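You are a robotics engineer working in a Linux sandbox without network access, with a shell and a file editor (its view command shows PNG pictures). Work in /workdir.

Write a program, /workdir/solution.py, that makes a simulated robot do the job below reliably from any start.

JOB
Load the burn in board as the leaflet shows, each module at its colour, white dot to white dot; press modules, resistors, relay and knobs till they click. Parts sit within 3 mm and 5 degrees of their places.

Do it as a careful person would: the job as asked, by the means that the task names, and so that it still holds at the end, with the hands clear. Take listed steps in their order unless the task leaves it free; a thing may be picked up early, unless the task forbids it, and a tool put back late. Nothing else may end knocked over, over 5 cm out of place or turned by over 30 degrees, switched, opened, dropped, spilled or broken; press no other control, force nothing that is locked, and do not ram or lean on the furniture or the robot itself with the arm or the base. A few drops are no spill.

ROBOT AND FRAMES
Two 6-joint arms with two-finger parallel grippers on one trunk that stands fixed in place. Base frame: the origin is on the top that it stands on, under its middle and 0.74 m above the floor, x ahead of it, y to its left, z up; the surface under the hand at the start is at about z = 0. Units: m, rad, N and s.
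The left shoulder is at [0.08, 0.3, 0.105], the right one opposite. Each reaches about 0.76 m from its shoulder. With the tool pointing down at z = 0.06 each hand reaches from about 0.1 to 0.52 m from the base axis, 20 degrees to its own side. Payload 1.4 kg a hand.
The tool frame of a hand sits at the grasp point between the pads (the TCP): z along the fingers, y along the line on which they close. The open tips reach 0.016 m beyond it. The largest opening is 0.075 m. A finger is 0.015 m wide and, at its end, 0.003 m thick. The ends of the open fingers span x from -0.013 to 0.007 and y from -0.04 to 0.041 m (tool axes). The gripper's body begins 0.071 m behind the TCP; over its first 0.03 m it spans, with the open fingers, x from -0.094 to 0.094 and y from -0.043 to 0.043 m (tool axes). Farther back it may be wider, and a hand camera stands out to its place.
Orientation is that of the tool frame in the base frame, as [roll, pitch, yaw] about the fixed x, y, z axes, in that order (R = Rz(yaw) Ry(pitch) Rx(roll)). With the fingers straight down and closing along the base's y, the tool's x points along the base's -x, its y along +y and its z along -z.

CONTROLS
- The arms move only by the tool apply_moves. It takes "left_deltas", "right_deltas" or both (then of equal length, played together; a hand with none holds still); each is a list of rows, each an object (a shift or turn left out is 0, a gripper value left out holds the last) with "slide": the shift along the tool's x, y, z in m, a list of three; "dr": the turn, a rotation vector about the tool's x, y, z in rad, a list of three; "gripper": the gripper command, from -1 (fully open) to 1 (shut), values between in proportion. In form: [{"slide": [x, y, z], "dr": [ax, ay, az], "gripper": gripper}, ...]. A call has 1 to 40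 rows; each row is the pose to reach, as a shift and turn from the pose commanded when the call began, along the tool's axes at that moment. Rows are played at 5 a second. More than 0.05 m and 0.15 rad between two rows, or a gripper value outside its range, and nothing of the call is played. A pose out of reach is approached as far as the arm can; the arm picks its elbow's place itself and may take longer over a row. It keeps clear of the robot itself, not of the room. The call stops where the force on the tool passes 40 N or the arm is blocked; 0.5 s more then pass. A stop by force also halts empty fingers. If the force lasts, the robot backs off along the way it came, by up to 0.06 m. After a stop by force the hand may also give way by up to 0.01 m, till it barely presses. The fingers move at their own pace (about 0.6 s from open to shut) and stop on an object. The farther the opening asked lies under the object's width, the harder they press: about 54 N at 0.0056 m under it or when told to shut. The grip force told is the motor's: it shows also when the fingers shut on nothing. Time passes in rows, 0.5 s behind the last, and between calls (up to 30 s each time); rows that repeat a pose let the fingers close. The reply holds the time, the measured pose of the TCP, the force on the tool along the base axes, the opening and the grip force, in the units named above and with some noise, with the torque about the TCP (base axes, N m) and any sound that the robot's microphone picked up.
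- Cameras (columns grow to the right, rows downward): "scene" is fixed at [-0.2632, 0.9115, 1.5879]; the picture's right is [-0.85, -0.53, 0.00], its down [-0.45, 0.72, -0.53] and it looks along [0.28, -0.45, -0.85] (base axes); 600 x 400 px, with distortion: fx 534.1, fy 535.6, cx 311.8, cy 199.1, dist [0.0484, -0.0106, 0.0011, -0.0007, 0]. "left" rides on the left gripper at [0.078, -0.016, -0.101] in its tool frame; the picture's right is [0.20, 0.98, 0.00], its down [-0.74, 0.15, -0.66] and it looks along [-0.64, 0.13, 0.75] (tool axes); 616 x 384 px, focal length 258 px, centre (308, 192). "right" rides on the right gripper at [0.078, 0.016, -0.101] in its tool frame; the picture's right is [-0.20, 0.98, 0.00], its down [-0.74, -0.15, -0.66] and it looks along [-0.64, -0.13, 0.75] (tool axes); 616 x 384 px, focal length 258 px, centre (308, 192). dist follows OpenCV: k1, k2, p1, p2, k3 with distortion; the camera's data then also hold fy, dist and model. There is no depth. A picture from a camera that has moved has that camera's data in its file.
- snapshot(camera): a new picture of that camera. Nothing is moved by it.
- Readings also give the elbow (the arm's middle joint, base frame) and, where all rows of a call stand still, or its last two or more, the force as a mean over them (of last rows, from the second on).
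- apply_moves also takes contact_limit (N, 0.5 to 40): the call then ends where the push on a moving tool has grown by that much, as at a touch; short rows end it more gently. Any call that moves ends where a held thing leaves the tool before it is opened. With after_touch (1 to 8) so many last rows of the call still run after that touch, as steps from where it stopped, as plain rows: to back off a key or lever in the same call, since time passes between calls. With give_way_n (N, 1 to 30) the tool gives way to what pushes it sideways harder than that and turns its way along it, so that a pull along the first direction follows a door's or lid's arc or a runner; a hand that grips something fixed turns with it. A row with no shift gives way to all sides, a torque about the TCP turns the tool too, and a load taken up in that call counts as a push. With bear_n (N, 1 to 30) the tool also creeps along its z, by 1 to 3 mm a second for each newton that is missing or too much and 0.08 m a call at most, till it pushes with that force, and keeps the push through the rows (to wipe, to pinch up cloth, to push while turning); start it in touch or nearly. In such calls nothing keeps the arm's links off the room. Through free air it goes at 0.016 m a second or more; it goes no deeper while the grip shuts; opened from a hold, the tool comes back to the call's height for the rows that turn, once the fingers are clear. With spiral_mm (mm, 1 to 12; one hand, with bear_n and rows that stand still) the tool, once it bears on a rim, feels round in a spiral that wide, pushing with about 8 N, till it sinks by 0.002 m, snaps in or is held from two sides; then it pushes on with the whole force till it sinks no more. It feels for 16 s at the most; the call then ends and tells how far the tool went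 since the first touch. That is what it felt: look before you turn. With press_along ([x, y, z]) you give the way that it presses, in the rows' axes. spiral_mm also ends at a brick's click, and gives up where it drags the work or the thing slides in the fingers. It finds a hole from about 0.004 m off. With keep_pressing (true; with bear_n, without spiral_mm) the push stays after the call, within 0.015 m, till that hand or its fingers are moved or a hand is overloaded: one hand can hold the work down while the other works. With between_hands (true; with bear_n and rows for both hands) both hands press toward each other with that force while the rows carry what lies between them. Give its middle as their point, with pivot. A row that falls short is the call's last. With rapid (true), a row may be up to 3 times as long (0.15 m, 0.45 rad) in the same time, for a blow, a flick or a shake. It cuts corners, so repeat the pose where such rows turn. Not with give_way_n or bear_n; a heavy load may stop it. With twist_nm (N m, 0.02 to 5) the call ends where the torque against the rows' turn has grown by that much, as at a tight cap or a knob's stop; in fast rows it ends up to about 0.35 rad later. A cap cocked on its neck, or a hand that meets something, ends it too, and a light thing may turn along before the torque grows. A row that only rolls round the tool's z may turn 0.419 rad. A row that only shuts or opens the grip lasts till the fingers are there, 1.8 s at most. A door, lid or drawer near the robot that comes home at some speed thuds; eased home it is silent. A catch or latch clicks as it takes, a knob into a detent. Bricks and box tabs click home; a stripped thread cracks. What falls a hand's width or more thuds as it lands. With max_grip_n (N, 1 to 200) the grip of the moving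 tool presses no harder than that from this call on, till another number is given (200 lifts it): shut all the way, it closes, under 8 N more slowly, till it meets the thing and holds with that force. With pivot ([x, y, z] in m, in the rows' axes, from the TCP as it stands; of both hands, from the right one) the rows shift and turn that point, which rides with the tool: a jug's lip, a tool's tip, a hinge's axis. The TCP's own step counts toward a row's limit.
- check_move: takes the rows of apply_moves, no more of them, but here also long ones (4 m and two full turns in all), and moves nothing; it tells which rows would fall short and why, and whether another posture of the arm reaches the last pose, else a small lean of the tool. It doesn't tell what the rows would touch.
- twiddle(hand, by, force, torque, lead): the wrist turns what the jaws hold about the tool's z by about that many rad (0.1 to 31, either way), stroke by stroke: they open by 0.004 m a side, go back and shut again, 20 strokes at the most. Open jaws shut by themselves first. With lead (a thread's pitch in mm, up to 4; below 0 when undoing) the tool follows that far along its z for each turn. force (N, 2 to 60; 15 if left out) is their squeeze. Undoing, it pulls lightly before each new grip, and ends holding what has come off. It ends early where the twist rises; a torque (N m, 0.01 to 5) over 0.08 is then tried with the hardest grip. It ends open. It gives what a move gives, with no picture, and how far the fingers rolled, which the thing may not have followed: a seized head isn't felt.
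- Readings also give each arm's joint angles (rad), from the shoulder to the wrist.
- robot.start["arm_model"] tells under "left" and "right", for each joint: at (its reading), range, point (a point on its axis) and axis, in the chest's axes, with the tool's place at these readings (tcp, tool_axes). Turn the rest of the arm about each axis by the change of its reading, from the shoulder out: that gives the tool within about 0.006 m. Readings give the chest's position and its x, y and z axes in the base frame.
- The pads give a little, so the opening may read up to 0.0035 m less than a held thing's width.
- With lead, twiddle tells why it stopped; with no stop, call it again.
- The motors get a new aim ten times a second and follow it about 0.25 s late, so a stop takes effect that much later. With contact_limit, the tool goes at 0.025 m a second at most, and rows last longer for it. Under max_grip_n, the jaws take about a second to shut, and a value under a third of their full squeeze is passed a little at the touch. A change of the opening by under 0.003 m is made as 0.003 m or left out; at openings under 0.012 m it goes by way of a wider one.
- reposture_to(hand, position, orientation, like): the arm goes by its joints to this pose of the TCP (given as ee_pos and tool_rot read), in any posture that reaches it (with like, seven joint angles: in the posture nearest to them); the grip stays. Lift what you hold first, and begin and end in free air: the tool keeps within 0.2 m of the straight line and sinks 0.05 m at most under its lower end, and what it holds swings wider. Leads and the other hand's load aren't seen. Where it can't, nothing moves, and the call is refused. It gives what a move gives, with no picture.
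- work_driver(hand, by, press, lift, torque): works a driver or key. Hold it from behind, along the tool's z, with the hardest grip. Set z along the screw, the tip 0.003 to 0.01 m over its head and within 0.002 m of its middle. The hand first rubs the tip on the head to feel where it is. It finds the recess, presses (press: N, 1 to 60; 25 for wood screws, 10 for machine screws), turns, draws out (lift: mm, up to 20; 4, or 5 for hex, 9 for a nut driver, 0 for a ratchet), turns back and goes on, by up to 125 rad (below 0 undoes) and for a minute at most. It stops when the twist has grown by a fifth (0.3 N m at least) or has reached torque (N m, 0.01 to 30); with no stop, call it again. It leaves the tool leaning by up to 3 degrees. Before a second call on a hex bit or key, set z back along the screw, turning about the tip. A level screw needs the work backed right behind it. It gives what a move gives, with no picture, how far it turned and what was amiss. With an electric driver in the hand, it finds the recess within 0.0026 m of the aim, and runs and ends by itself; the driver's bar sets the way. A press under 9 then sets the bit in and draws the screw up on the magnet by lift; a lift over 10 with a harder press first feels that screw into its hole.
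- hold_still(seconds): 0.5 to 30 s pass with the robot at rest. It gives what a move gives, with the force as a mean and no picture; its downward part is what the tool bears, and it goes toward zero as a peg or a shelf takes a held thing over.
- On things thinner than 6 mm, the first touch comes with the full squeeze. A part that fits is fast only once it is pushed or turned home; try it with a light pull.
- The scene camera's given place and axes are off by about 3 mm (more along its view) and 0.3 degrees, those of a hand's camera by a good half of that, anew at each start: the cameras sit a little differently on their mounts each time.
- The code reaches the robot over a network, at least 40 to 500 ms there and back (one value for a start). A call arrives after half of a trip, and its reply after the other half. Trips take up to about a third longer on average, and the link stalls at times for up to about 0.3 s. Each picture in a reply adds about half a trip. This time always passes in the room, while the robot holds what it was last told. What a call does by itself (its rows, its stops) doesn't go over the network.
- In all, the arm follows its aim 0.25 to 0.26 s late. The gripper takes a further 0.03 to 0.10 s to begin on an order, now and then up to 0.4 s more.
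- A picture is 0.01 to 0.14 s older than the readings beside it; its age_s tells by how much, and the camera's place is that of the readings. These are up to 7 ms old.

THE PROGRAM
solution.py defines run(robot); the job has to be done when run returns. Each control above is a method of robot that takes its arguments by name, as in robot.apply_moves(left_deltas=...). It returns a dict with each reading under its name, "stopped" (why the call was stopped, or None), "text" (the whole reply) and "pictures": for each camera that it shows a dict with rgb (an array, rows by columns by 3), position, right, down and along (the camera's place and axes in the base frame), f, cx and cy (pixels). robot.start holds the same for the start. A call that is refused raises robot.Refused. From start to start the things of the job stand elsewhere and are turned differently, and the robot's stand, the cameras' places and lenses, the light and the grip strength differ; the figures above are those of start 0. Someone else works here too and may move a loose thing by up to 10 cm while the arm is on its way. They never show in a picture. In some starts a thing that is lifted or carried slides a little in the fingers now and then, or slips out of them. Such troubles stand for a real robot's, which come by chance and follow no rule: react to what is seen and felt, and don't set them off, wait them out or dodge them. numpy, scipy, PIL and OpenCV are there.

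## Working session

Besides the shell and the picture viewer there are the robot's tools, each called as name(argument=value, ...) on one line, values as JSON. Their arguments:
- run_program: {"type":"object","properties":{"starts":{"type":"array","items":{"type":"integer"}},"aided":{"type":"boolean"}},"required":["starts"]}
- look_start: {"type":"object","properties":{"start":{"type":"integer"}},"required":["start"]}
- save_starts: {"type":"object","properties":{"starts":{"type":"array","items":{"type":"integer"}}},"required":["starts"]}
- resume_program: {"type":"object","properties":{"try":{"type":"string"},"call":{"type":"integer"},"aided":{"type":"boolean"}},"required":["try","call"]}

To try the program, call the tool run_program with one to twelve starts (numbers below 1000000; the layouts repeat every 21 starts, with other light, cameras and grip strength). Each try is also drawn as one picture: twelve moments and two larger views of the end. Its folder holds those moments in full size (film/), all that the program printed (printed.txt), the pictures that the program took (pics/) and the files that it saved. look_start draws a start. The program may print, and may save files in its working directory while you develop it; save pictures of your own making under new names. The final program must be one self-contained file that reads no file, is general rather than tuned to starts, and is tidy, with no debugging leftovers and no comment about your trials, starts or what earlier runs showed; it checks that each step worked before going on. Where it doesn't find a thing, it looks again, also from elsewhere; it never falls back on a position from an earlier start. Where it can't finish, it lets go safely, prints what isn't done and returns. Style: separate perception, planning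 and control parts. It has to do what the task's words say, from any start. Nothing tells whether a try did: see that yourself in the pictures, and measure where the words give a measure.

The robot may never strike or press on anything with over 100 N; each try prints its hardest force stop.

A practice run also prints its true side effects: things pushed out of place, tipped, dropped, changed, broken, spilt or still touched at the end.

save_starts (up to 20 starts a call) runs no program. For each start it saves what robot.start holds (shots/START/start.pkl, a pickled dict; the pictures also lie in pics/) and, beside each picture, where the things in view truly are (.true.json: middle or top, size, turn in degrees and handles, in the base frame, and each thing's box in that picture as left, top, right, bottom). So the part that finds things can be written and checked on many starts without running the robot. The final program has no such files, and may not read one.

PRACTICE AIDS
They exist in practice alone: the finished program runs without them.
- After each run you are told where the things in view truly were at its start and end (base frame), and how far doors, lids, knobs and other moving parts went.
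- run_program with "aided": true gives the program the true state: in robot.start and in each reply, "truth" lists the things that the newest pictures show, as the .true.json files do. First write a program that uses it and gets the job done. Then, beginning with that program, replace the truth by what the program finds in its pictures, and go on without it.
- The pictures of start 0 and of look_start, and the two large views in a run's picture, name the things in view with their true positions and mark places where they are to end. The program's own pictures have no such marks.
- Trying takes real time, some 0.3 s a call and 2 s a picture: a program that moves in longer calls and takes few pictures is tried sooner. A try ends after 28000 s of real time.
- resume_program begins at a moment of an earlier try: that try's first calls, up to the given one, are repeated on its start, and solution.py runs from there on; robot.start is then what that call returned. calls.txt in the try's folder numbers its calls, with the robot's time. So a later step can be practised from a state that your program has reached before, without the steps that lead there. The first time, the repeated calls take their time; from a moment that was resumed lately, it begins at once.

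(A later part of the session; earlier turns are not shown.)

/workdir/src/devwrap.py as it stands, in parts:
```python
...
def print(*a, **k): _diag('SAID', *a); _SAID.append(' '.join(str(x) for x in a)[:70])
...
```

View /workdir/tmp/a.png

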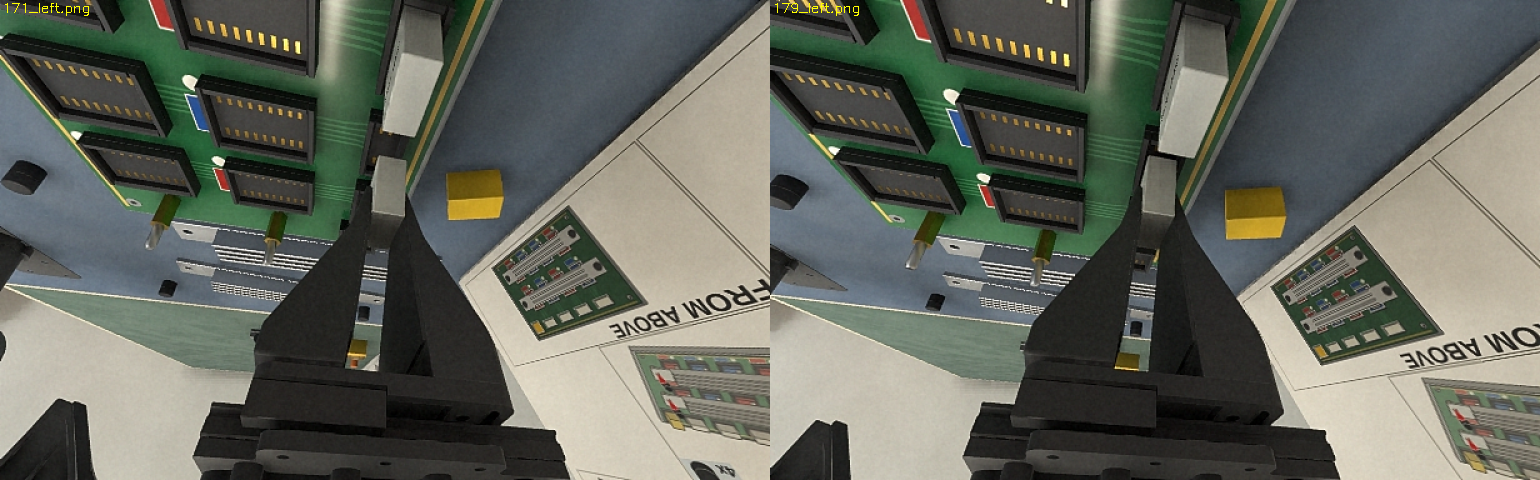

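```bash
cd /workdir && cat > solution.py <<'E'
def run(robot):
    print(robot.start["text"][:1500])
    for t in robot.start.get("truth", []):
        if "resistor" in str(t): print(str(t)[:200])
E
```

```text
(no output)
```

resume_program(try="026_start77", call=157)

```text
start 77: the program ran to its end; ended at 379 s after 0 calls; force stops 0; side effects: none; picture: runs/027_start77/film.png
truly, at the start (base frame, m): heat sink middle [0.384, -0.213, 0.011], turned 0.0 degrees; heat sink middle [0.357, -0.316, 0.011], turned -8.0 degrees; red hybrid module middle [0.348, 0.225, 0.015], turned -90.0 degrees; blue hybrid module middle [0.285, 0.167, 0.015], turned -90.0 degrees; blue hybrid module middle [0.411, 0.225, 0.015], turned 90.0 degrees; red hybrid module middle [0.411, 0.167, 0.015], turned -90.0 degrees; blue hybrid module middle [0.467, 0.179, 0.015], turned -90.0 degrees; red hybrid module middle [0.668, 0.262, 0.009], turned 108.0 degrees; blue hybrid module middle [0.285, 0.225, 0.015], turned -90.0 degrees; red hybrid module middle [0.348, 0.167, 0.015], turned -90.0 degrees; load resistor middle [0.189, 0.069, 0.006], turned 103.0 degrees; load resistor middle [0.528, 0.361, 0.006], turned -39.0 degrees; load resistor middle [0.369, 0.369, 0.006], turned -28.0 degrees; load resistor middle [0.486, 0.096, 0.006], turned -167.0 degrees; push knob middle [0.207, -0.37, 0.009], turned 76.0 degrees; push knob middle [0.19, -0.159, 0.009], turned 63.0 degrees
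truly, at the end (base frame, m): heat sink middle [0.384, -0.213, 0.011], turned 0.0 degrees; heat sink middle [0.357, -0.316, 0.011], turned -8.0 degrees; red hybrid module middle [0.348, 0.225, 0.015], turned -90.0 degrees; blue hybrid module middle [0.285, 0.167, 0.015], turned -90.0 degrees; blue hybrid module middle [0.411, 0.225, 0.015], turned 90.0 degrees; red hybrid module middle [0.411, 0.167, 0.015], turned -90.0 degrees; blue hybrid module middle [0.467, 0.179, 0.015], turned -90.0 degrees; red hybrid module middle [0.668, 0.262, 0.009], turned 108.0 degrees; red hybrid module middle [0.348, 0.167, 0.015], turned -90.0 degrees; load resistor middle [0.189, 0.069, 0.006], turned 103.0 degrees; load resistor middle [0.418, -0.006, 0.038], turned -90.0 degrees; load resistor middle [0.418, 0.042, 0.038], turned -90.0 degrees; load resistor middle [0.418, -0.054, 0.038], turned -90.0 degrees; push knob middle [0.207, -0.37, 0.009], turned 76.0 degrees; push knob middle [0.19, -0.159, 0.009], turned 63.0 degrees; push knob middle [0.455, -0.38, 0.009], turned 5.0 degrees
time_s: 378.5
left_ee_pos: [0.42, -0.0485, 0.087]
left_tool_rot: [3.14, 0.314, 1.553]
left_ft_force: [-4.6, 4.0, -1.9]
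left_mean force: [-5.2, 4.98, -2.02]
left_torque: [-0.09, -0.01, 0.04]
left_opening: 0.018
left_grip_force: 0.0
left_joint angles: [0.756, 0.977, 0.0, 0.52, 1.429, 1.34, -0.808]
left_elbow: [0.234, 0.1359, 0.2531]
right_ee_pos: [0.1761, -0.3458, 0.1563]
right_tool_rot: [-3.133, 0.32, 2.789]
right_ft_force: [1.1, 0.3, -0.3]
right_mean force: [0.09, 0.26, 0.16]
right_torque: [0.02, -0.05, -0.03]
right_opening: 0.075
right_grip_force: 0.1
right_joint angles: [-0.367, -0.677, 0.0, 2.135, 1.365, 1.574, -0.014]
right_elbow: [-0.0759, -0.2481, 0.311]
left joints allow a turn about the tool's z of: [1.222, -0.175]
chest position: [0.0001, -0.0001, 0.1048]
chest axes: [[1.0, 0.0, 0.0], [0.0, 1.0, 0.0], [0.0, 0.0, 1.0]]
```

resume_program(try="026_start77", call=158)

```text
start 77: the program ran to its end; ended at 384 s after 0 calls; force stops 0; side effects: none; picture: runs/028_start77/film.png
truly, at the start (base frame, m): heat sink middle [0.384, -0.213, 0.011], turned 0.0 degrees; heat sink middle [0.357, -0.316, 0.011], turned -8.0 degrees; red hybrid module middle [0.348, 0.225, 0.015], turned -90.0 degrees; blue hybrid module middle [0.285, 0.167, 0.015], turned -90.0 degrees; blue hybrid module middle [0.411, 0.225, 0.015], turned 90.0 degrees; red hybrid module middle [0.411, 0.167, 0.015], turned -90.0 degrees; blue hybrid module middle [0.467, 0.179, 0.015], turned -90.0 degrees; red hybrid module middle [0.668, 0.262, 0.009], turned 108.0 degrees; blue hybrid module middle [0.285, 0.225, 0.015], turned -90.0 degrees; red hybrid module middle [0.348, 0.167, 0.015], turned -90.0 degrees; load resistor middle [0.189, 0.069, 0.006], turned 103.0 degrees; load resistor middle [0.528, 0.361, 0.006], turned -39.0 degrees; load resistor middle [0.369, 0.369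, 0.006], turned -28.0 degrees; load resistor middle [0.486, 0.096, 0.006], turned -167.0 degrees; push knob middle [0.207, -0.37, 0.009], turned 76.0 degrees; push knob middle [0.19, -0.159, 0.009], turned 63.0 degrees
truly, at the end (base frame, m): heat sink middle [0.384, -0.213, 0.011], turned 0.0 degrees; heat sink middle [0.357, -0.316, 0.011], turned -8.0 degrees; red hybrid module middle [0.348, 0.225, 0.015], turned -90.0 degrees; blue hybrid module middle [0.285, 0.167, 0.015], turned -90.0 degrees; blue hybrid module middle [0.411, 0.225, 0.015], turned 90.0 degrees; red hybrid module middle [0.411, 0.167, 0.015], turned -90.0 degrees; blue hybrid module middle [0.467, 0.179, 0.015], turned -90.0 degrees; red hybrid module middle [0.668, 0.262, 0.009], turned 108.0 degrees; blue hybrid module middle [0.285, 0.225, 0.015], turned -90.0 degrees; red hybrid module middle [0.348, 0.167, 0.015], turned -90.0 degrees; load resistor middle [0.418, -0.006, 0.038], turned -90.0 degrees; load resistor middle [0.418, 0.042, 0.038], turned -90.0 degrees; load resistor middle [0.394, -0.049, 0.034], turned -96.0 degrees; push knob middle [0.207, -0.37, 0.009], turned 76.0 degrees; push knob middle [0.19, -0.159, 0.009], turned 63.0 degrees; push knob middle [0.455, -0.38, 0.009], turned 5.0 degrees
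time_s: 383.4
left_ee_pos: [0.1955, 0.0708, 0.0519]
left_tool_rot: [3.13, -0.024, 1.784]
left_ft_force: [2.7, -3.4, 0.5]
left_mean force: [2.13, -2.42, 0.33]
left_torque: [-0.02, 0.07, 0.0]
left_opening: 0.042
left_grip_force: 0.0
left_joint angles: [1.093, 0.197, 0.0, 1.908, 1.058, 1.59, -0.265]
left_elbow: [0.093, 0.2359, 0.3641]
right_ee_pos: [0.1761, -0.3458, 0.1564]
right_tool_rot: [-3.133, 0.32, 2.789]
right_ft_force: [1.1, 0.3, -0.3]
right_mean force: [0.08, 0.25, 0.16]
right_torque: [0.02, -0.05, -0.03]
right_opening: 0.075
right_grip_force: 0.1
right_joint angles: [-0.367, -0.677, 0.0, 2.135, 1.365, 1.574, -0.014]
right_elbow: [-0.0759, -0.2481, 0.311]
left joints allow a turn about the tool's z of: [1.745, -2.443]
chest position: [0.0001, -0.0001, 0.1048]
chest axes: [[1.0, 0.0, 0.0], [0.0, 1.0, 0.0], [0.0, 0.0, 1.0]]
heard: pop
```

```bash
cd /workdir && cat src/p6_paths.py; sed -n 178,200p runs/026_start77/calls.txt | awk '{printf "%s %s %s | ", $1,$2,$4}'
```

```text
# ======================================================================================
# Planning: clearance, routes and places to look from
# ======================================================================================

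@lru_cache(maxsize=None)
def hand_points(hand, opening_mm):
    """Points on the fingers' ends, and points on the rest of the hand with its camera."""
    tip_a, root_a, base_a, tip_b, root_b, base_b, body = hand_shape(opening_mm).hulls
    camera = apply(CAMERA_MOUNT[hand], mm(*itertools.product((-21, 21), (-21, 21), (-23, 2))))
    ends = np.vstack([surface_points(tip, 4 * MM) for tip in (tip_a, tip_b)])
    rest = [surface_points(solid, 13 * MM) for solid in (root_a, base_a, root_b, base_b, body, camera)]
    return ends, np.vstack(rest)


# Room to keep, in mm: beside and above the fingers' ends, then beside and above the rest of the hand.
GRAZING, TIGHT, ROOMY, FREE = (0, 0.3, 2, 0), (2, 1, 6, 3), (6, 4, 12, 8), (16, 15, 20, 18)
# The room that a route keeps from some distance after its start and before its end; the second will do at a pinch.
ROUTE_ROOMS = (((0.006, TIGHT), (0.018, ROOMY), (0.04, FREE)), ((0.02, TIGHT), (0.06, ROOMY)))
LOWEST_FLIGHT = 38 * MM


@dataclass
class Outfit:
    """What an arm moves about: its hand at an opening and the points, in the tool's frame, of what it holds."""
    calibration: Calibration
    opening: float = WIDEST
    load: np.ndarray = field(default_factory=lambda: np.zeros((0, 3)))

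    def clears(self, terrain, angles, room, tools=None):
        """For a stack of joint angles: whether they are allowed and leave this room."""
        hand = self.calibration.hand
        good = (joint_room(angles) > 0.01) & (body_room(hand, angles) > 0)
        tools = self.calibration.tool(angles) if tools is None else tools
        ends, rest = hand_points(hand, round(self.opening / MM))
        joints = chain(hand, angles)[1]
        wrist = np.stack([joints[:, 3], joints[:, 4], (joints[:, 2] + joints[:, 3] * 2) / 3,
                          (joints[:, 2] * 2 + joints[:, 3]) / 3, (tools @ (-0.044, 0, -0.12, 1))[:, :3]], axis=1)
        good[good] = terrain.clears(wrist[good], 44, 40)
        good[good] = terrain.clears(apply(tools[good], np.vstack([ends, self.load])), *room[:2])
        good[good] = terrain.clears(apply(tools[good], rest), *room[2:])
        return good


def effort(angles):
    """A measure of how long a change of the joint angles takes."""
    return np.linalg.norm(angles * (1.3, 1.3, 1.0, 0.7, 0.7, 0.6), axis=-1)


def joint_line(a, b, step=0.02):
    return np.linspace(a, b, int(effort(b - a) / step) + 2)


def tool_line(calibration, start, end, step=2 * MM):
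    """Joint angles along the straight way between two tool poses."""
    distance, angle = gap(start, end)
    return calibration.angles(between(start, end, np.linspace(0, 1, int(max(distance, angle * 0.15) / step) + 2)))


def raised(calibration, angles):
    """Poses above the given one, some drawn in as well, each tipped no more than the wrist needs."""
    tool = calibration.tool(angles)
    frame = pose(turn(2, angles[0])[:3, :3], tool[:3, 3])
    options = [angles]
    for lift, back in [(0.02, 0), (0.04, 0), (0.07, 0), (0.11, 0), (0.16, 0), (0.05, 0.06), (0.1, 0.12), (0.15, 0.2)]:
        tips = np.array([0, 8, -8, 16, -16, 24, 32, 45]) * DEG
        solved = calibration.angles(frame @ shift(-back, 0, lift) @ turn(1, -tips) @ inverse(frame) @ tool)
        options += list(solved[joint_room(solved) > 0.03][:1])
    return options


def plan_route(terrain, outfit, start, goal):
    """A short clear way between two sets of joint angles, closely spaced, or None."""
    calibration, corners = outfit.calibration, mm((0, -40, 15), (0, 40, 15), (-94, 0, -60), (94, 0, -90))
    ends = [apply(calibration.tool(a), corners) for a in (start, goal)]
    lowest = np.vstack([mm((0, 0, 15)), outfit.load])

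    def is_clear(a, b, rooms):
        line = joint_line(a, b)
        tools = calibration.tool(line)
        away = np.minimum(*(np.linalg.norm(apply(tools, corners) - end, axis=2).max(1) for end in ends))
        zone = np.searchsorted([distance for distance, _ in rooms], away) - 1
        return ((apply(tools[away > 0.06], lowest)[..., 2] > LOWEST_FLIGHT).all()
                and all(outfit.clears(terrain, line[zone == k], room, tools[zone == k]).all() for k, (_, room) in enumerate(rooms)))

    def price(route):
        return effort(np.diff(route, axis=0)).sum() + calibration.dislike(np.linspace(route[1:-2], route[2:-1], 12)).mean() * 10

    if not np.isfinite(goal).all():
        return None
    for rooms in ROUTE_ROOMS:
        firsts = [a for a in raised(calibration, start) if is_clear(start, a, rooms)]
        lasts = [b for b in raised(calibration, goal) if is_clear(b, goal, rooms)]
        routes = [np.array([start, a, b, goal]) for a in firsts for b in lasts]
        routes += [np.array([start, a, np.r_[(a[0] + b[0]) / 2, via, 0, (a[5] + b[5]) / 2], b, goal])
                   for a in firsts[::2] for b in lasts[::2] for via in ((0.1, 1.2, 1.2), (-0.4, 1.8, 1.2))]
        for route in sorted(routes, key=price):
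            if all(is_clear(a, b, rooms) for a, b in zip(route[1:-2], route[2:-1])):
                return np.vstack([joint_line(a, b) for a, b in zip(route, route[1:])])
    return None


class Lookouts:
    """Postures of one arm from which its camera looks down on the bench."""

    def __init__(self, hand, view):
        rng = np.random.default_rng(1)
        angles = rng.uniform((-1.5, -0.7, 0.6, 0.3, -0.8, -1.95), (1.5, 1.2, 2.3, 1.45, 0.8, 1.95), (25000, 6))
        tools = chain(hand, angles)[0]
        cameras = tools @ CAMERA_MOUNT[hand]
        x, y, z = tools[:, :3, 3].T
        good = (z > 0.06) & (z < 0.33) & (x > 0.1) & (y * SIDE[hand] > -0.08) & (y * SIDE[hand] < 0.56)
        good &= (tools[:, 2, 2] < -0.6) & (cameras[:, 2, 2] < -0.45)
        self.angles = angles[good]
        self.view = view
        self.zone = cv2.erode(view.free, np.ones((21, 21)))

    def cameras(self, calibration):
        return calibration.tool(self.angles) @ CAMERA_MOUNT[calibration.hand]

    def detail(self, calibration, points, normal=UP):
        """Pixels per mm with which each posture sees each point of a face; 0 where it does not."""
        details = []
        for cameras in np.array_split(self.cameras(calibration), 20):
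            local = apply(inverse(cameras), points)
            distance = np.linalg.norm(local, axis=2)
            facing = -np.einsum("vpi,vi->vp", local, normal @ cameras[:, :3, :3]) / distance
            shown = sample(self.zone, self.view.pixels(local)) * (local[..., 2] > 0.05) * (facing > 0.45)
            details.append(np.float32(shown * self.view.focal[0] * MM / distance * np.sqrt(np.maximum(facing, 0))))
        return np.concatenate(details)
178 430.8 apply_moves | 179 431.1 snapshot | 180 434.2 apply_moves | 181 436.7 apply_moves | 182 438.9 apply_moves | 183 444.3 apply_moves | 184 449.2 apply_moves | 185 449.5 snapshot | 186 451.7 apply_moves | 187 453.0 apply_moves | 188 455.5 apply_moves | 189 456.7 apply_moves | 190 458.4 apply_moves | 191 460.5 apply_moves | 192 466.0 apply_moves | 193 466.3 snapshot | 194 468.8 apply_moves | 195 470.1 apply_moves | 196 471.3 apply_moves | 197 471.7 snapshot | 198 474.8 apply_moves | 199 476.0 apply_moves | 200 477.2 apply_moves | 
```

```bash
cd /workdir && cp final_v2.py solution.py; cp -r src src_bak8; cat src/p5b_parts.py
```

```text
@dataclass(eq=False)
class Part:
    """A part as it was last seen; votes tell which of the ways that look alike its print speaks for."""
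    kind: Kind
    pose: np.ndarray
    merit: float
    votes: np.ndarray = 0.0
    seated: bool = False

    def likely_ways(self):
        votes = self.votes + np.zeros(len(self.kind.same_look))
        return self.kind.same_look[votes > votes.max() - 1]

    def is_read(self):
        """Whether it is known which way round it lies."""
        return len(self.likely_ways()) == len(self.kind.same_use)

    def goals(self, place):
        """The poses in which it would be rightly at a place, as far as its print has been read."""
        return place @ self.kind.same_use @ inverse(self.kind.same_look[np.argmax(self.votes)])


@dataclass(eq=False)
class Seat:
    """Where a part belongs, in the board's frame."""
    name: str
    kind: Kind
    pose: np.ndarray
    part: Part = None


def board_seats(views):
    """The seats in the leaflet's order; the modules' colours are read from the patches before their sockets."""
    sockets = list(itertools.product(ROWS, COLUMNS))
    redness = np.zeros(len(sockets))
    for view, fit in views:
        for k, (y, x) in enumerate(sockets):
            points = np.c_[rectangle(x + PATCH_OFFSET, y + MARK_OFFSET, 9 * MM, 3 * MM), np.zeros(4)]
            local = apply(fit.pose, points)
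            shown = view.open_to(local) & ~hidden(points, inverse(fit.pose)[:3, 3], BOARD.planes)
            redness[k] += shown @ sample(view.evidence("red") - view.evidence("blue"), view.pixels(local))
    kinds = [RED_MODULE if value > np.median(redness) else BLUE_MODULE for value in redness]
    places = [(RESISTOR, x, RESISTOR_ROW, SOCKET_FLOOR) for x in COLUMNS]
    places += [(RELAY, RELAY_COLUMN, RESISTOR_ROW, SOCKET_FLOOR)]
    places += [(kind, x, y, SOCKET_FLOOR) for kind, (y, x) in zip(kinds, sockets)]
    places += [(SINK, 0, y, POST_SHOULDER) for y in ROWS]
    places += [(KNOB, x, y, POST_SHOULDER + 5 * MM) for y in ROWS for x in (-POST_COLUMN, POST_COLUMN)]
    return [Seat(f"{kind.name} {1 + [other[0] for other in places[:k]].count(kind)}", kind, shift(x, y, z + kind.half[2]))
            for k, (kind, x, y, z) in enumerate(places)]


def is_over(shape, T, points):
    """Which points lie over a level, oblong shape at T."""
    return (np.abs(apply(inverse(T), points)[..., :2]) < np.abs(np.vstack(shape.hulls)).max(0)[:2]).all(-1)


class Scene:
    """What is known of the bench and the things on it."""

    def __init__(self, arms):
        self.arms = arms
        self.bench, self.slack = shift(0.34), 0.1
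        self.board = self.leaflet = self.mat = None
        self.parts, self.board_views, self.phantoms = [], [], []
        self.surveyed = False

    def loaded_board(self):
        """The board's shape with the parts that sit on it; the heat sinks have play, so their edges don't count."""
        shape = copy.deepcopy(BOARD)
        for part in self.parts:
            if part.seated:
                shape.include(part.kind.shape, inverse(self.board) @ part.pose, part.kind is not SINK)
        return shape

    def fixtures(self):
        things = [(STAND, np.eye(4)), (surroundings_shape(self.slack), self.bench)]
        things += [(BOARD, self.board), (LEAFLET, self.leaflet), (MAT, self.mat)]
        return [(shape, T) for shape, T in things if T is not None]

    def things(self, *without):
        return self.fixtures() + [(part.kind.shape, part.pose) for part in self.parts if part not in without]

    def blockers(self, view, T, radius, things):
        """The solids, in the camera's frame, that may hide a thing of this radius at T."""
        eye, back = view.camera[:3, 3], inverse(view.camera)
        ray = eye + np.linspace(0, 1, 40)[:, None] * (T[:3, 3] - eye)
        planes = np.concatenate([moved_planes(shape.planes, at) for shape, at in things])
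        outside = (planes[..., :3] @ ray.T + planes[..., 3:]).max(1).min(1)
        return moved_planes(planes[outside < radius], back)

    def support(self, point):
        """The height of what a loose part would lie on here."""
        for shape, T in ((BOARD, self.board), (MAT, self.mat)):
            if T is not None and is_over(shape, T, point):
                return BOARD_TOP + 5 * MM if shape is BOARD else MAT_TOP
        return 0.0

    def openness(self, points, eye):
        """1 for each point of the bench that shows from an eye, and less for one behind the board and its load."""
        if not self.surveyed:
            return 1.0
        passing = points + (eye - points) * 35 * MM / eye[2]
        return np.where(is_over(BOARD, self.board, passing) & ~is_over(BOARD, self.board, points), 0.35, 1.0)

    def is_uneven(self, points):
        """Whether a part that spans these points may lie aslant."""
        supports = [self.support(point) for point in points]
        return np.ptp(supports) > 0 or max(supports) > MAT_TOP


class TopView:
    """Several pictures laid together on the bench, each counting where it shows the most detail."""

    CELL = 3 * MM

    def __init__(self, scene, views, near=None):
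        self.scene, self.views, self.grid = scene, views, bench_grid(self.CELL)
        if near is not None:
            self.grid = self.grid[np.abs(self.grid[:, 0, 0] - near[0]) < 0.2][:, np.abs(self.grid[0, :, 1] - near[1]) < 0.2]
        self.solids = {view: solids_round(scene, view) for view in views}
        coarse = self.grid[1::3, 1::3] + 0.01 * UP
        self.details = [cv2.resize(self.detail(view, coarse.reshape(-1, 3)).reshape(coarse.shape[:2]),
                                   self.grid.shape[1::-1]) for view in views]

    def detail(self, view, points):
        """Pixels per mm with which a view shows level faces at these points; 0 where it does not."""
        sight = view.camera[:3, 3] - points
        distance = np.linalg.norm(sight, axis=1)
        shown = view.sees(points)
        shown[shown] = ~hidden(points[shown], view.camera[:3, 3], self.solids[view], -6 * MM)
        detail = view.focal[0] * MM / distance * np.sqrt(np.maximum(sight[:, 2] / distance, 0))
        return (shown * detail * self.scene.openness(points, view.camera[:3, 3])).astype(np.float32)

    def evidence(self, colour, height, unseen=0.0):
        """A colour's evidence at this height; unseen stands where no picture shows anything."""
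        total, weight = unseen * 0.2 ** 4, 0.2 ** 4
        for view, detail in zip(self.views, self.details):
            maps = view.evidence(colour), cv2.GaussianBlur(np.float32(view.free), (0, 0), 1.0)
            seen, free = from_above(view, maps, self.grid, height) * detail ** 4
            total, weight = total + seen, weight + free
        return (total / weight).astype(np.float32)

    def matches(self, shape, yaws, height=0.0):
        """For each cell, the best agreement of a level shape that stands there, from -1 to 1, and its yaw."""
        patches = {colour: rows[rows[:, 5] > 0.5] for colour, rows in shape.patches.items()}
        size = int(max(np.linalg.norm(rows[:, :2], axis=1).max() for rows in patches.values()) / self.CELL) + 2
        layers = [(self.evidence(colour, height + z), rows[rows[:, 2].round(2) == z])
                  for colour, rows in patches.items() for z in np.unique(rows[:, 2].round(2))]
        best, best_yaw = -np.inf, 0.0
        for yaw in yaws:
            score = 0
            for seen, rows in layers:
                kernel = np.zeros((2 * size + 1, 2 * size + 1), np.float32)
                cells = np.round(apply(turn(2, yaw), rows[:, :3])[:, :2] / self.CELL).astype(int) + size
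                np.add.at(kernel, tuple(cells.T), rows[:, 6])
                score = score + cv2.filter2D(seen, -1, kernel, borderType=cv2.BORDER_CONSTANT)
            best, best_yaw = np.maximum(best, score), np.where(score > best, yaw, best_yaw)
        return best / sum(np.abs(rows[:, 6]).sum() for _, rows in layers), best_yaw

    def best_match(self, shape, yaws, least):
        score, yaw = self.matches(shape, yaws)
        cell = np.unravel_index(score.argmax(), score.shape)
        return planar(*self.grid[cell][:2], yaw[cell]) if score[cell] > least else None

    def peaks(self, score, least, apart):
        """The cells where a score is greatest within some distance, the best first."""
        size = 2 * int(apart / self.CELL) + 1
        cells = np.argwhere((score >= cv2.dilate(score, np.ones((size, size)))) & (score > least))
        return sorted(map(tuple, cells), key=lambda cell: -score[cell])

    def best_views(self, points, count):
        merit = np.array([self.detail(view, points).mean() * (self.detail(view, points) > 0).mean() ** 2 for view in self.views])
        return [self.views[k] for k in np.argsort(-merit)[:count] if merit[k] > 0.2]


def solids_round(scene, view):
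    """The robot's own solids and the leaflet, in the base frame, as they stood for a view."""
    shapes = [(STAND, np.eye(4)), (arm_shape(view.hand, view.angles, False), np.eye(4))]
    shapes += [(arm_shape(hand, angles), np.eye(4)) for hand, angles in view.others.items()]
    shapes += [(LEAFLET, scene.leaflet)] if scene.leaflet is not None else []
    return np.concatenate([moved_planes(shape.planes, T) for shape, T in shapes])


def level_doubt(T, across, up, tilt, yaw):
    """Independent errors of a pose along the base's axes, as moves in its own frame."""
    return np.kron(np.eye(2), T[:3, :3].T) @ np.diag([across, across, up, tilt, tilt, yaw])


def fit_part(view, kind, guess, root, blockers=None):
    """Fits a part near a guess in the camera's frame; root holds the guess's errors as columns."""
    prior, fits = np.linalg.inv(root @ root.T + 1e-10 * np.eye(6)), []
    starts = [(search_pose(view, kind.shape, guess, root), (3, 2, 1.5, 1.5)), (guess, (5, 4, 3, 2, 1.5, 1.5))]
    if kind is SINK:
        starts += [(T @ shift(y=y), reaches) for T, reaches in starts for y in mm(-9, -4.5, 4.5, 9)]
    for start, reaches in starts:
        fit = fit_edges(view, kind.shape, start, prior, blockers, reaches, anchor=guess)
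        score, shown = colour_score(view, kind.shape, fit.pose[None])
        fit.area = max(shown[0], 30)
        fit.match = score[0] / fit.area
        fits.append(fit)
    return best_fit(fits)


def resting(kind, faces, point, support, yaws):
    """Poses of a part that lies at a point with one of these faces up."""
    tops = np.abs(faces[:, 2, :3]) @ kind.half
    middles = pose(None, np.c_[np.tile(point[:2], (len(tops), 1)), support + tops])
    return (middles[:, None] @ turn(2, yaws) @ faces[:, None]).reshape(-1, 4, 4)


def tumbled(kind, flat, ground, count=6000):
    """Poses round these flat ones, most of them aslant, each of which rests on the ground."""
    rng = np.random.default_rng(0)
    poses = flat[rng.integers(len(flat), size=count)]
    turns = rng.standard_normal((count, 3)) * rng.choice((0.2, 1, 1), (count, 1)) * (0.3, 0.3, 0.1) / length_of(kind) ** 0.5
    poses[:, :3, :3] = Rotation.from_rotvec(turns).as_matrix() @ poses[:, :3, :3]
    poses[:, :2, 3] += rng.standard_normal((count, 2)) * 5 * MM
    points = apply(poses, part_points(kind)[::1 + len(part_points(kind)) // 200])
    poses[:, 2, 3] += (ground.height(points) - points[..., 2]).max(1)
    return poses


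def length_of(kind):
    """How many times longer than a module a part is, at least 1."""
    return max(kind.half.max() / (20 * MM), 1.0)


def fit_likeliest(view, kind, poses, blockers):
    """Fits a part from those of many poses that match the picture's colours best."""
    local = inverse(view.camera) @ poses
    score = np.concatenate([colour_score(view, kind.shape, local[k:k + 250], 1.5)[0] for k in range(0, len(local), 250)])
    fits = []
    while len(fits) < 5 and np.isfinite(score.max()):
        k = score.argmax()
        root = level_doubt(poses[k], 3 * MM, 3 * MM, 0.1 / length_of(kind), 0.15 / length_of(kind))
        fits.append(fit_part(view, kind, local[k], root, blockers))
        alike = poses[k] @ kind.same_look
        score[(alike[:, 2, :3] @ poses[:, 2, :3].T).max(0) > 0.8] -= 0.2 * abs(score[k])
        score[gap(alike[:, None], poses)[1].min(0) < 0.45 / length_of(kind)] = -np.inf
    return best_fit(fits)


def fit_lying(scene, view, kind, point, yaw, without=None):
    """Fits a part that shows within a centimetre or so of a point: flat or, on an edge or after a fall, aslant."""
    things, sight = scene.things(without), point - view.camera[:3, 3]
    blockers = scene.blockers(view, pose(None, point), kind.half.max() * 2, things)
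    offsets = pose(None, mm(*itertools.product((-8, -4, 0, 4, 8), (-8, -4, 0, 4, 8), (0,))))
    yaws = yaw + np.arange(0, 360, 360 if kind is SINK else 15) * DEG
    flat = (offsets[:, None] @ resting(kind, kind.lies, point, scene.support(point), yaws)).reshape(-1, 4, 4)
    flat[:, :2, 3] += np.outer(flat[:, 2, 3] - point[2], sight[:2] / min(sight[2], -0.05))
    fit = fit_likeliest(view, kind, flat, blockers)
    if merit(fit) < 1.5 and (scene.surveyed or scene.is_uneven(point + np.c_[circle(0, 0, kind.half.max() + 15 * MM, 8), np.zeros(8)])):
        fit = best_fit([fit, fit_likeliest(view, kind, tumbled(kind, flat, Terrain(things)), blockers)], 0.1)
    return fit, blockers


def merit(fit):
    return fit.quality + fit.match


def best_fit(fits, head_start=0.0):
    """The best of rival fits in one picture, where explaining more of it counts; the first may get a head start."""
    area = max(fit.area for fit in fits)
    return max(fits, key=lambda fit: fit.quality + fit.match * fit.area / area + head_start * (fit is fits[0]))


def is_traced(fit):
    """Whether a part's edges show where it is expected; in the hand's shade its colours may not."""
    return fit.quality > 0.5 and fit.count >= 10


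def is_sure(fit):
    return is_traced(fit) and merit(fit) > 0.6


def distance_to(part, point):
    return np.linalg.norm(np.maximum(np.abs(apply(inverse(part.pose), point)) - part.kind.half, 0))


def overlaps(part, other):
    """Whether two parts claim the same room."""
    core = np.clip(part_points(other.kind), 4 * MM - other.kind.half, other.kind.half - 4 * MM)
    return (np.abs(apply(inverse(part.pose) @ other.pose, core)) < part.kind.half).all(1).any()


def credit(scene, kind, fit, point):
    """How far a fit speaks for a part at a new place: little else is so coloured, but much is black or white."""
    doubts = sum(other is kind and np.linalg.norm((place - point)[:2]) < 0.02 for other, place in scene.phantoms) ** 0.5
    if kind.colour not in ("black", "white"):
        return merit(fit) + 0.35 - 0.25 * doubts
    return merit(fit) - 0.25 * (doubts + (scene.support(point) > MAT_TOP))


def rivals(scene, kind):
    """The known parts at whose place none of this kind can be.

    A knob may have been knocked away, and what was taken for a resistor may be a piece of a larger part.
    """
    unsure = () if kind is KNOB else (KNOB, RESISTOR) if kind in (SINK, *MODULES) else (KNOB,)
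    return [part for part in scene.parts if part.seated or part.kind not in unsure]


def without_parts(view, parts):
    """A view whose colour maps leave out these parts."""
    view = copy.copy(view)
    view.free = view.free.copy()
    for part in parts:
        for corners in part.kind.shape.hulls:
            local = apply(inverse(view.camera) @ part.pose, corners)
            if local[:, 2].min() > 0.03:
                view.cover(local + 2 * MM * unit(local - local.mean(0)))
    return view


def lit_up(view, part):
    """A view brightened until the bench round a part, which may lie in the hand's shade, has its usual brightness."""
    ring = np.c_[circle(*part.pose[:2, 3], part.kind.half.max() + 12 * MM, 40), np.zeros(40)]
    ring = ring[view.sees(ring)]
    if len(ring) > 10:
        brightness = np.percentile(sample(view.rgb, view.project(ring)).mean(1), 75)
        view = copy.copy(view)
        view.gain = view.gain * np.float32(np.clip(BENCH_COLOUR.mean() / brightness, 1, 2))
    return view


def candidates(scene, top, kind, on_board, plain=False):
    """Places on the bench or the board where the colours hint at a part of this kind, or plainly show one.

    Each comes with a yaw, the likeliest first.
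    """
    height = on_board * (BOARD_TOP + (20 * MM if kind in (SINK, KNOB) else 10 * MM)) + kind.half.min() * (1 if kind is SINK else 1.5)
    if kind is SINK:
        score, yaws = top.matches(kind.shape, np.arange(0, 180, 2) * DEG, height)
        cells = top.peaks(score, 0.2 if plain else -0.1, 0.02)
    else:
        seen, size = top.evidence(kind.colour, height, -1.0), np.median(kind.half) / top.CELL
        if kind in MODULES:
            seen = cv2.morphologyEx(seen, cv2.MORPH_CLOSE, cv2.getStructuringElement(cv2.MORPH_ELLIPSE, (9, 9)))
        score = cv2.GaussianBlur(seen, (0, 0), 0.75 * size) - cv2.GaussianBlur(seen, (0, 0), 2.2 * size)
        cells, yaws = top.peaks(score, 0.5 if plain else 0.2, 0.012), 0 * score
    for cell in cells:
        point = top.grid[cell] + height * UP
        x, y, _ = point - scene.bench[:3, 3]
        if point[0] > 0.03 and x < BENCH_BACK and abs(y) < BENCH_SIDE - 0.02 and (scene.support(point) > MAT_TOP) == on_board:
            if all(distance_to(part, point) > 3 * MM for part in rivals(scene, kind)):
                yield point, yaws[cell]


def parts_at(scene, top, kind, places, wanted):
    """Loose parts of a kind, not known yet, that lie at some of these places, the surest first."""
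    found, kept = [], []
    for point, yaw in places:
        for view in top.best_views(point + mm((0, 0, 10), (15, 0, -4), (-15, 0, -4), (0, 15, -4), (0, -15, -4)), 2):
            fit, _ = fit_lying(scene, view, kind, point, yaw)
            if is_sure(fit):
                found.append(Part(kind, laid_down(scene, kind, view.camera @ fit.pose), credit(scene, kind, fit, point)))
        kept = []
        for part in sorted(found, key=lambda part: -part.merit):
            if not any(overlaps(part, other) for other in rivals(scene, kind) + kept):
                kept.append(part)
        if sum(part.merit > 1.55 for part in kept) >= wanted:
            break
    return kept[:wanted]


def find_parts(scene, views, kind, wanted):
    """Missing parts of a kind, wherever the pictures show them."""
    alike = [part for part in rivals(scene, kind) if kind.colour in part.kind.shape.patches]
    top = TopView(scene, [without_parts(view, alike) for view in views])
    places = list(itertools.islice(candidates(scene, top, kind, False), wanted + (12 if kind is SINK else 5)))
    places += itertools.islice(candidates(scene, top, kind, True), 4 if scene.surveyed else 0)
    return parts_at(scene, top, kind, places, wanted)


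def find_newcomers(scene, view, kind, near):
    """Parts of a kind that a close picture plainly shows round a point, where none is known."""
    top = TopView(scene, [without_parts(view, scene.parts)], near)
    places = [(point, yaw) for point, yaw in candidates(scene, top, kind, False, True)
              if np.linalg.norm((point - near)[:2]) < 0.07 + kind.half.max()]
    return [part for part in parts_at(scene, top, kind, places[:2], 1)
            if part.merit > 1.4 and not any(overlaps(part, other) for other in scene.parts)
            and part.pose[2, 3] - np.abs(levelled(part.pose)[2, :3]) @ kind.half < MAT_TOP + 3 * MM]


def legibility(view, face, lettering, cell=0.25 * MM):
    """How much better a print, at a pose in the camera's frame, reads this way round than upside down."""
    sheet = np.zeros((80, 400), np.uint8)
    cv2.putText(sheet, lettering.text, (10, 60), cv2.FONT_HERSHEY_SIMPLEX, 2, 255, 7)
    left, top, width, height = cv2.boundingRect(sheet)
    size = np.round(2 * lettering.half / cell).astype(int)
    ink = cv2.resize(sheet[top:top + height, left:left + width], tuple(size), interpolation=cv2.INTER_AREA)
    along, across = np.meshgrid(*((np.arange(count) - (count - 1) / 2) * cell for count in size + (36, 24)))
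    uv = view.pixels(apply(face, np.stack([along, -across, 0 * along], -1)))
    seen = sample(view.rgb, uv)[..., :2].sum(-1)
    seen = cv2.morphologyEx(seen, cv2.MORPH_CLOSE, np.ones((25, 1))) - seen
    blur = 1 / np.linalg.norm([uv[0, 1] - uv[0, 0], uv[1, 0] - uv[0, 0]], axis=1)
    ink = cv2.GaussianBlur(np.pad(ink, 8).astype(np.float32), (0, 0), sigmaX=blur[0], sigmaY=blur[1])
    seen, ink = (image - cv2.GaussianBlur(image, (0, 0), 5) for image in (seen, ink))
    upright, inverted = (cv2.matchTemplate(seen, ink[8:-8, 8:-8][::way, ::way].copy(), cv2.TM_CCOEFF_NORMED).max()
                         for way in (1, -1))
    return (upright - inverted) * ramp(max(upright, inverted), 0.55, 0.75)


def hole_votes(view, T, blockers):
    """How far the picture speaks for a knob at T, in the camera's frame, having its hole at one end or the other."""
    votes = []
    for way in KNOB.same_look[::len(KNOB.same_use)]:
        face = T @ way @ KNOB.lettering.frame
        local = apply(face, np.array([np.c_[circle(0, 0, radius, 16), np.zeros(16)] for radius in mm(1.5, 5.7)]))
        shown = np.array([view.open_to(ring) & ~hidden(ring, np.zeros(3), blockers) for ring in local])
        facing, vote = -face[:3, 2] @ unit(face[:3, 3]), 0.0
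        if facing > 0.35 and shown[0].all() and shown[1].mean() > 0.4:
            middle, rim = (np.median(sample(view.rgb, view.pixels(ring[seen])).sum(1)) + 1 for ring, seen in zip(local, shown))
            detail = view.focal[0] * MM / np.linalg.norm(face[:3, 3]) * facing
            vote = np.clip((0.8 - middle / rim) / 0.08, -2, 3) * ramp(detail, 0.25, 0.9)
        votes.append(vote)
    return np.repeat(votes, len(KNOB.same_use))


def print_votes(view, kind, T, blockers=()):
    """For each way round that a part at T, in the camera's frame, could be: how far the picture speaks for it."""
    votes, lettering = np.zeros(len(kind.same_look)), kind.lettering
    if kind is KNOB:
        return hole_votes(view, T, blockers)
    if lettering is None:
        return votes
    along, across = np.meshgrid(np.linspace(-1, 1, 21), (-2.3, -1.9, -0.5, 0, 0.5, 1.9, 2.3))
    points = np.c_[along.ravel() * lettering.half[0], across.ravel() * lettering.half[1], 0 * along.ravel()]
    for (k, way), use in itertools.product(enumerate(kind.same_look), kind.same_use):
        face = T @ (way @ use) @ lettering.frame
        local = apply(face, points)
        facing = -face[:3, 2] @ unit(face[:3, 3])
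        shown = (view.open_to(local) & ~hidden(local, np.zeros(3), blockers)).reshape(along.shape).all(0)
        if facing > 0.25 and shown.mean() > 0.4:
            rows = sample(view.rgb, view.pixels(local)).sum(1).reshape(along.shape)[:, shown].mean(1)
            darkness = 1 - rows[2:5].mean() / min(rows[:2].mean(), rows[5:].mean())
            detail = view.focal[0] * MM / np.linalg.norm(face[:3, 3]) * facing
            vote = np.clip(darkness / 0.04 - 1, -1, 2)
            if vote > 0 and shown.mean() > 0.7:
                vote += 5 * legibility(view, face, lettering)
            votes[k] += vote * ramp(detail, 0.25, 0.9) * shown.mean()
    return votes


def refit_loose(scene, view, part, doubt=3 * MM):
    """Fits a loose part near where it is thought to be; gives the fit, with its pose in the camera's frame."""
    blockers = scene.blockers(view, part.pose, part.kind.half.max() * 1.5, scene.things(part))
    corners = apply(part.pose, np.array(list(itertools.product((-1, 1), repeat=3))) * (part.kind.half + 4 * MM))
    uneven, long = scene.is_uneven(corners) or gap(part.pose, levelled(part.pose))[1] > 0.05, length_of(part.kind)
    up, tilt = (3 * MM, 0.12) if uneven else (1.5 * MM, 0.012)
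    root = level_doubt(part.pose, doubt, up, tilt / long ** 0.5, doubt / (40 * MM) / long)
    fit = fit_part(view, part.kind, inverse(view.camera) @ part.pose, root, blockers)
    if is_sure(fit):
        part.votes = part.votes + print_votes(view, part.kind, fit.pose, blockers)
    return fit


def laid_down(scene, kind, T):
    """The pose of a part that lies flat on what is under it, if T is nearly that; else T."""
    flat = levelled(T)
    flat[2, 3] = scene.support(T[:3, 3]) + np.abs(flat[2, :3]) @ kind.half
    return flat if flat[2, 3] < BOARD_TOP + 5 * MM and gap(flat, T)[0] < 4 * MM and gap(flat, T)[1] * kind.half.max() < 1.5 * MM else T


def fit_held(view, kind, held):
    """Fits a part between the fingers; held is its likely pose in the tool's frame."""
    fits = []
    for slide in (1, 3):
        pivot = apply(inverse(held), (0, 0, 10 * MM))
        swing = 0.03 if kind is SINK else 0.06
        doubt = np.diag([1.5 * MM * slide, 0.7 * MM, 1.5 * MM * slide, 0.01, swing * slide, 0.01])
        root = adjoint(pose(held[:3, :3].T, pivot)) @ doubt
        fits.append(fit_part(view, kind, inverse(view.mount) @ held, root))
        if merit(fits[-1]) > 1.3:
            break
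    return best_fit(fits)


def fit_loaded_board(scene, view, blockers=None):
    """Fits the board, with what sits on it, near where it is thought to be."""
    shape, guess = scene.loaded_board(), inverse(view.camera) @ scene.board
    fit = search_board(view, shape, guess, 1, blockers)
    return fit if board_is_sure(fit) else search_board(view, shape, guess, 4, blockers)


def fit_seated(scene, view, part, board):
    """Fits a part at its seat; board is the board's pose in the camera's frame."""
    placed = board @ inverse(scene.board)
    things = [(BOARD, scene.board)] + [(other.kind.shape, other.pose) for other in scene.parts if other.seated and other is not part]
    blockers = np.concatenate([moved_planes(shape.planes, placed @ T) for shape, T in things])
    root = level_doubt(part.pose, 0.5 * MM, 3 * MM, 0.4 * MM / part.kind.half.max(), 0.01)
    return fit_part(view, part.kind, placed @ part.pose, root, blockers)
```

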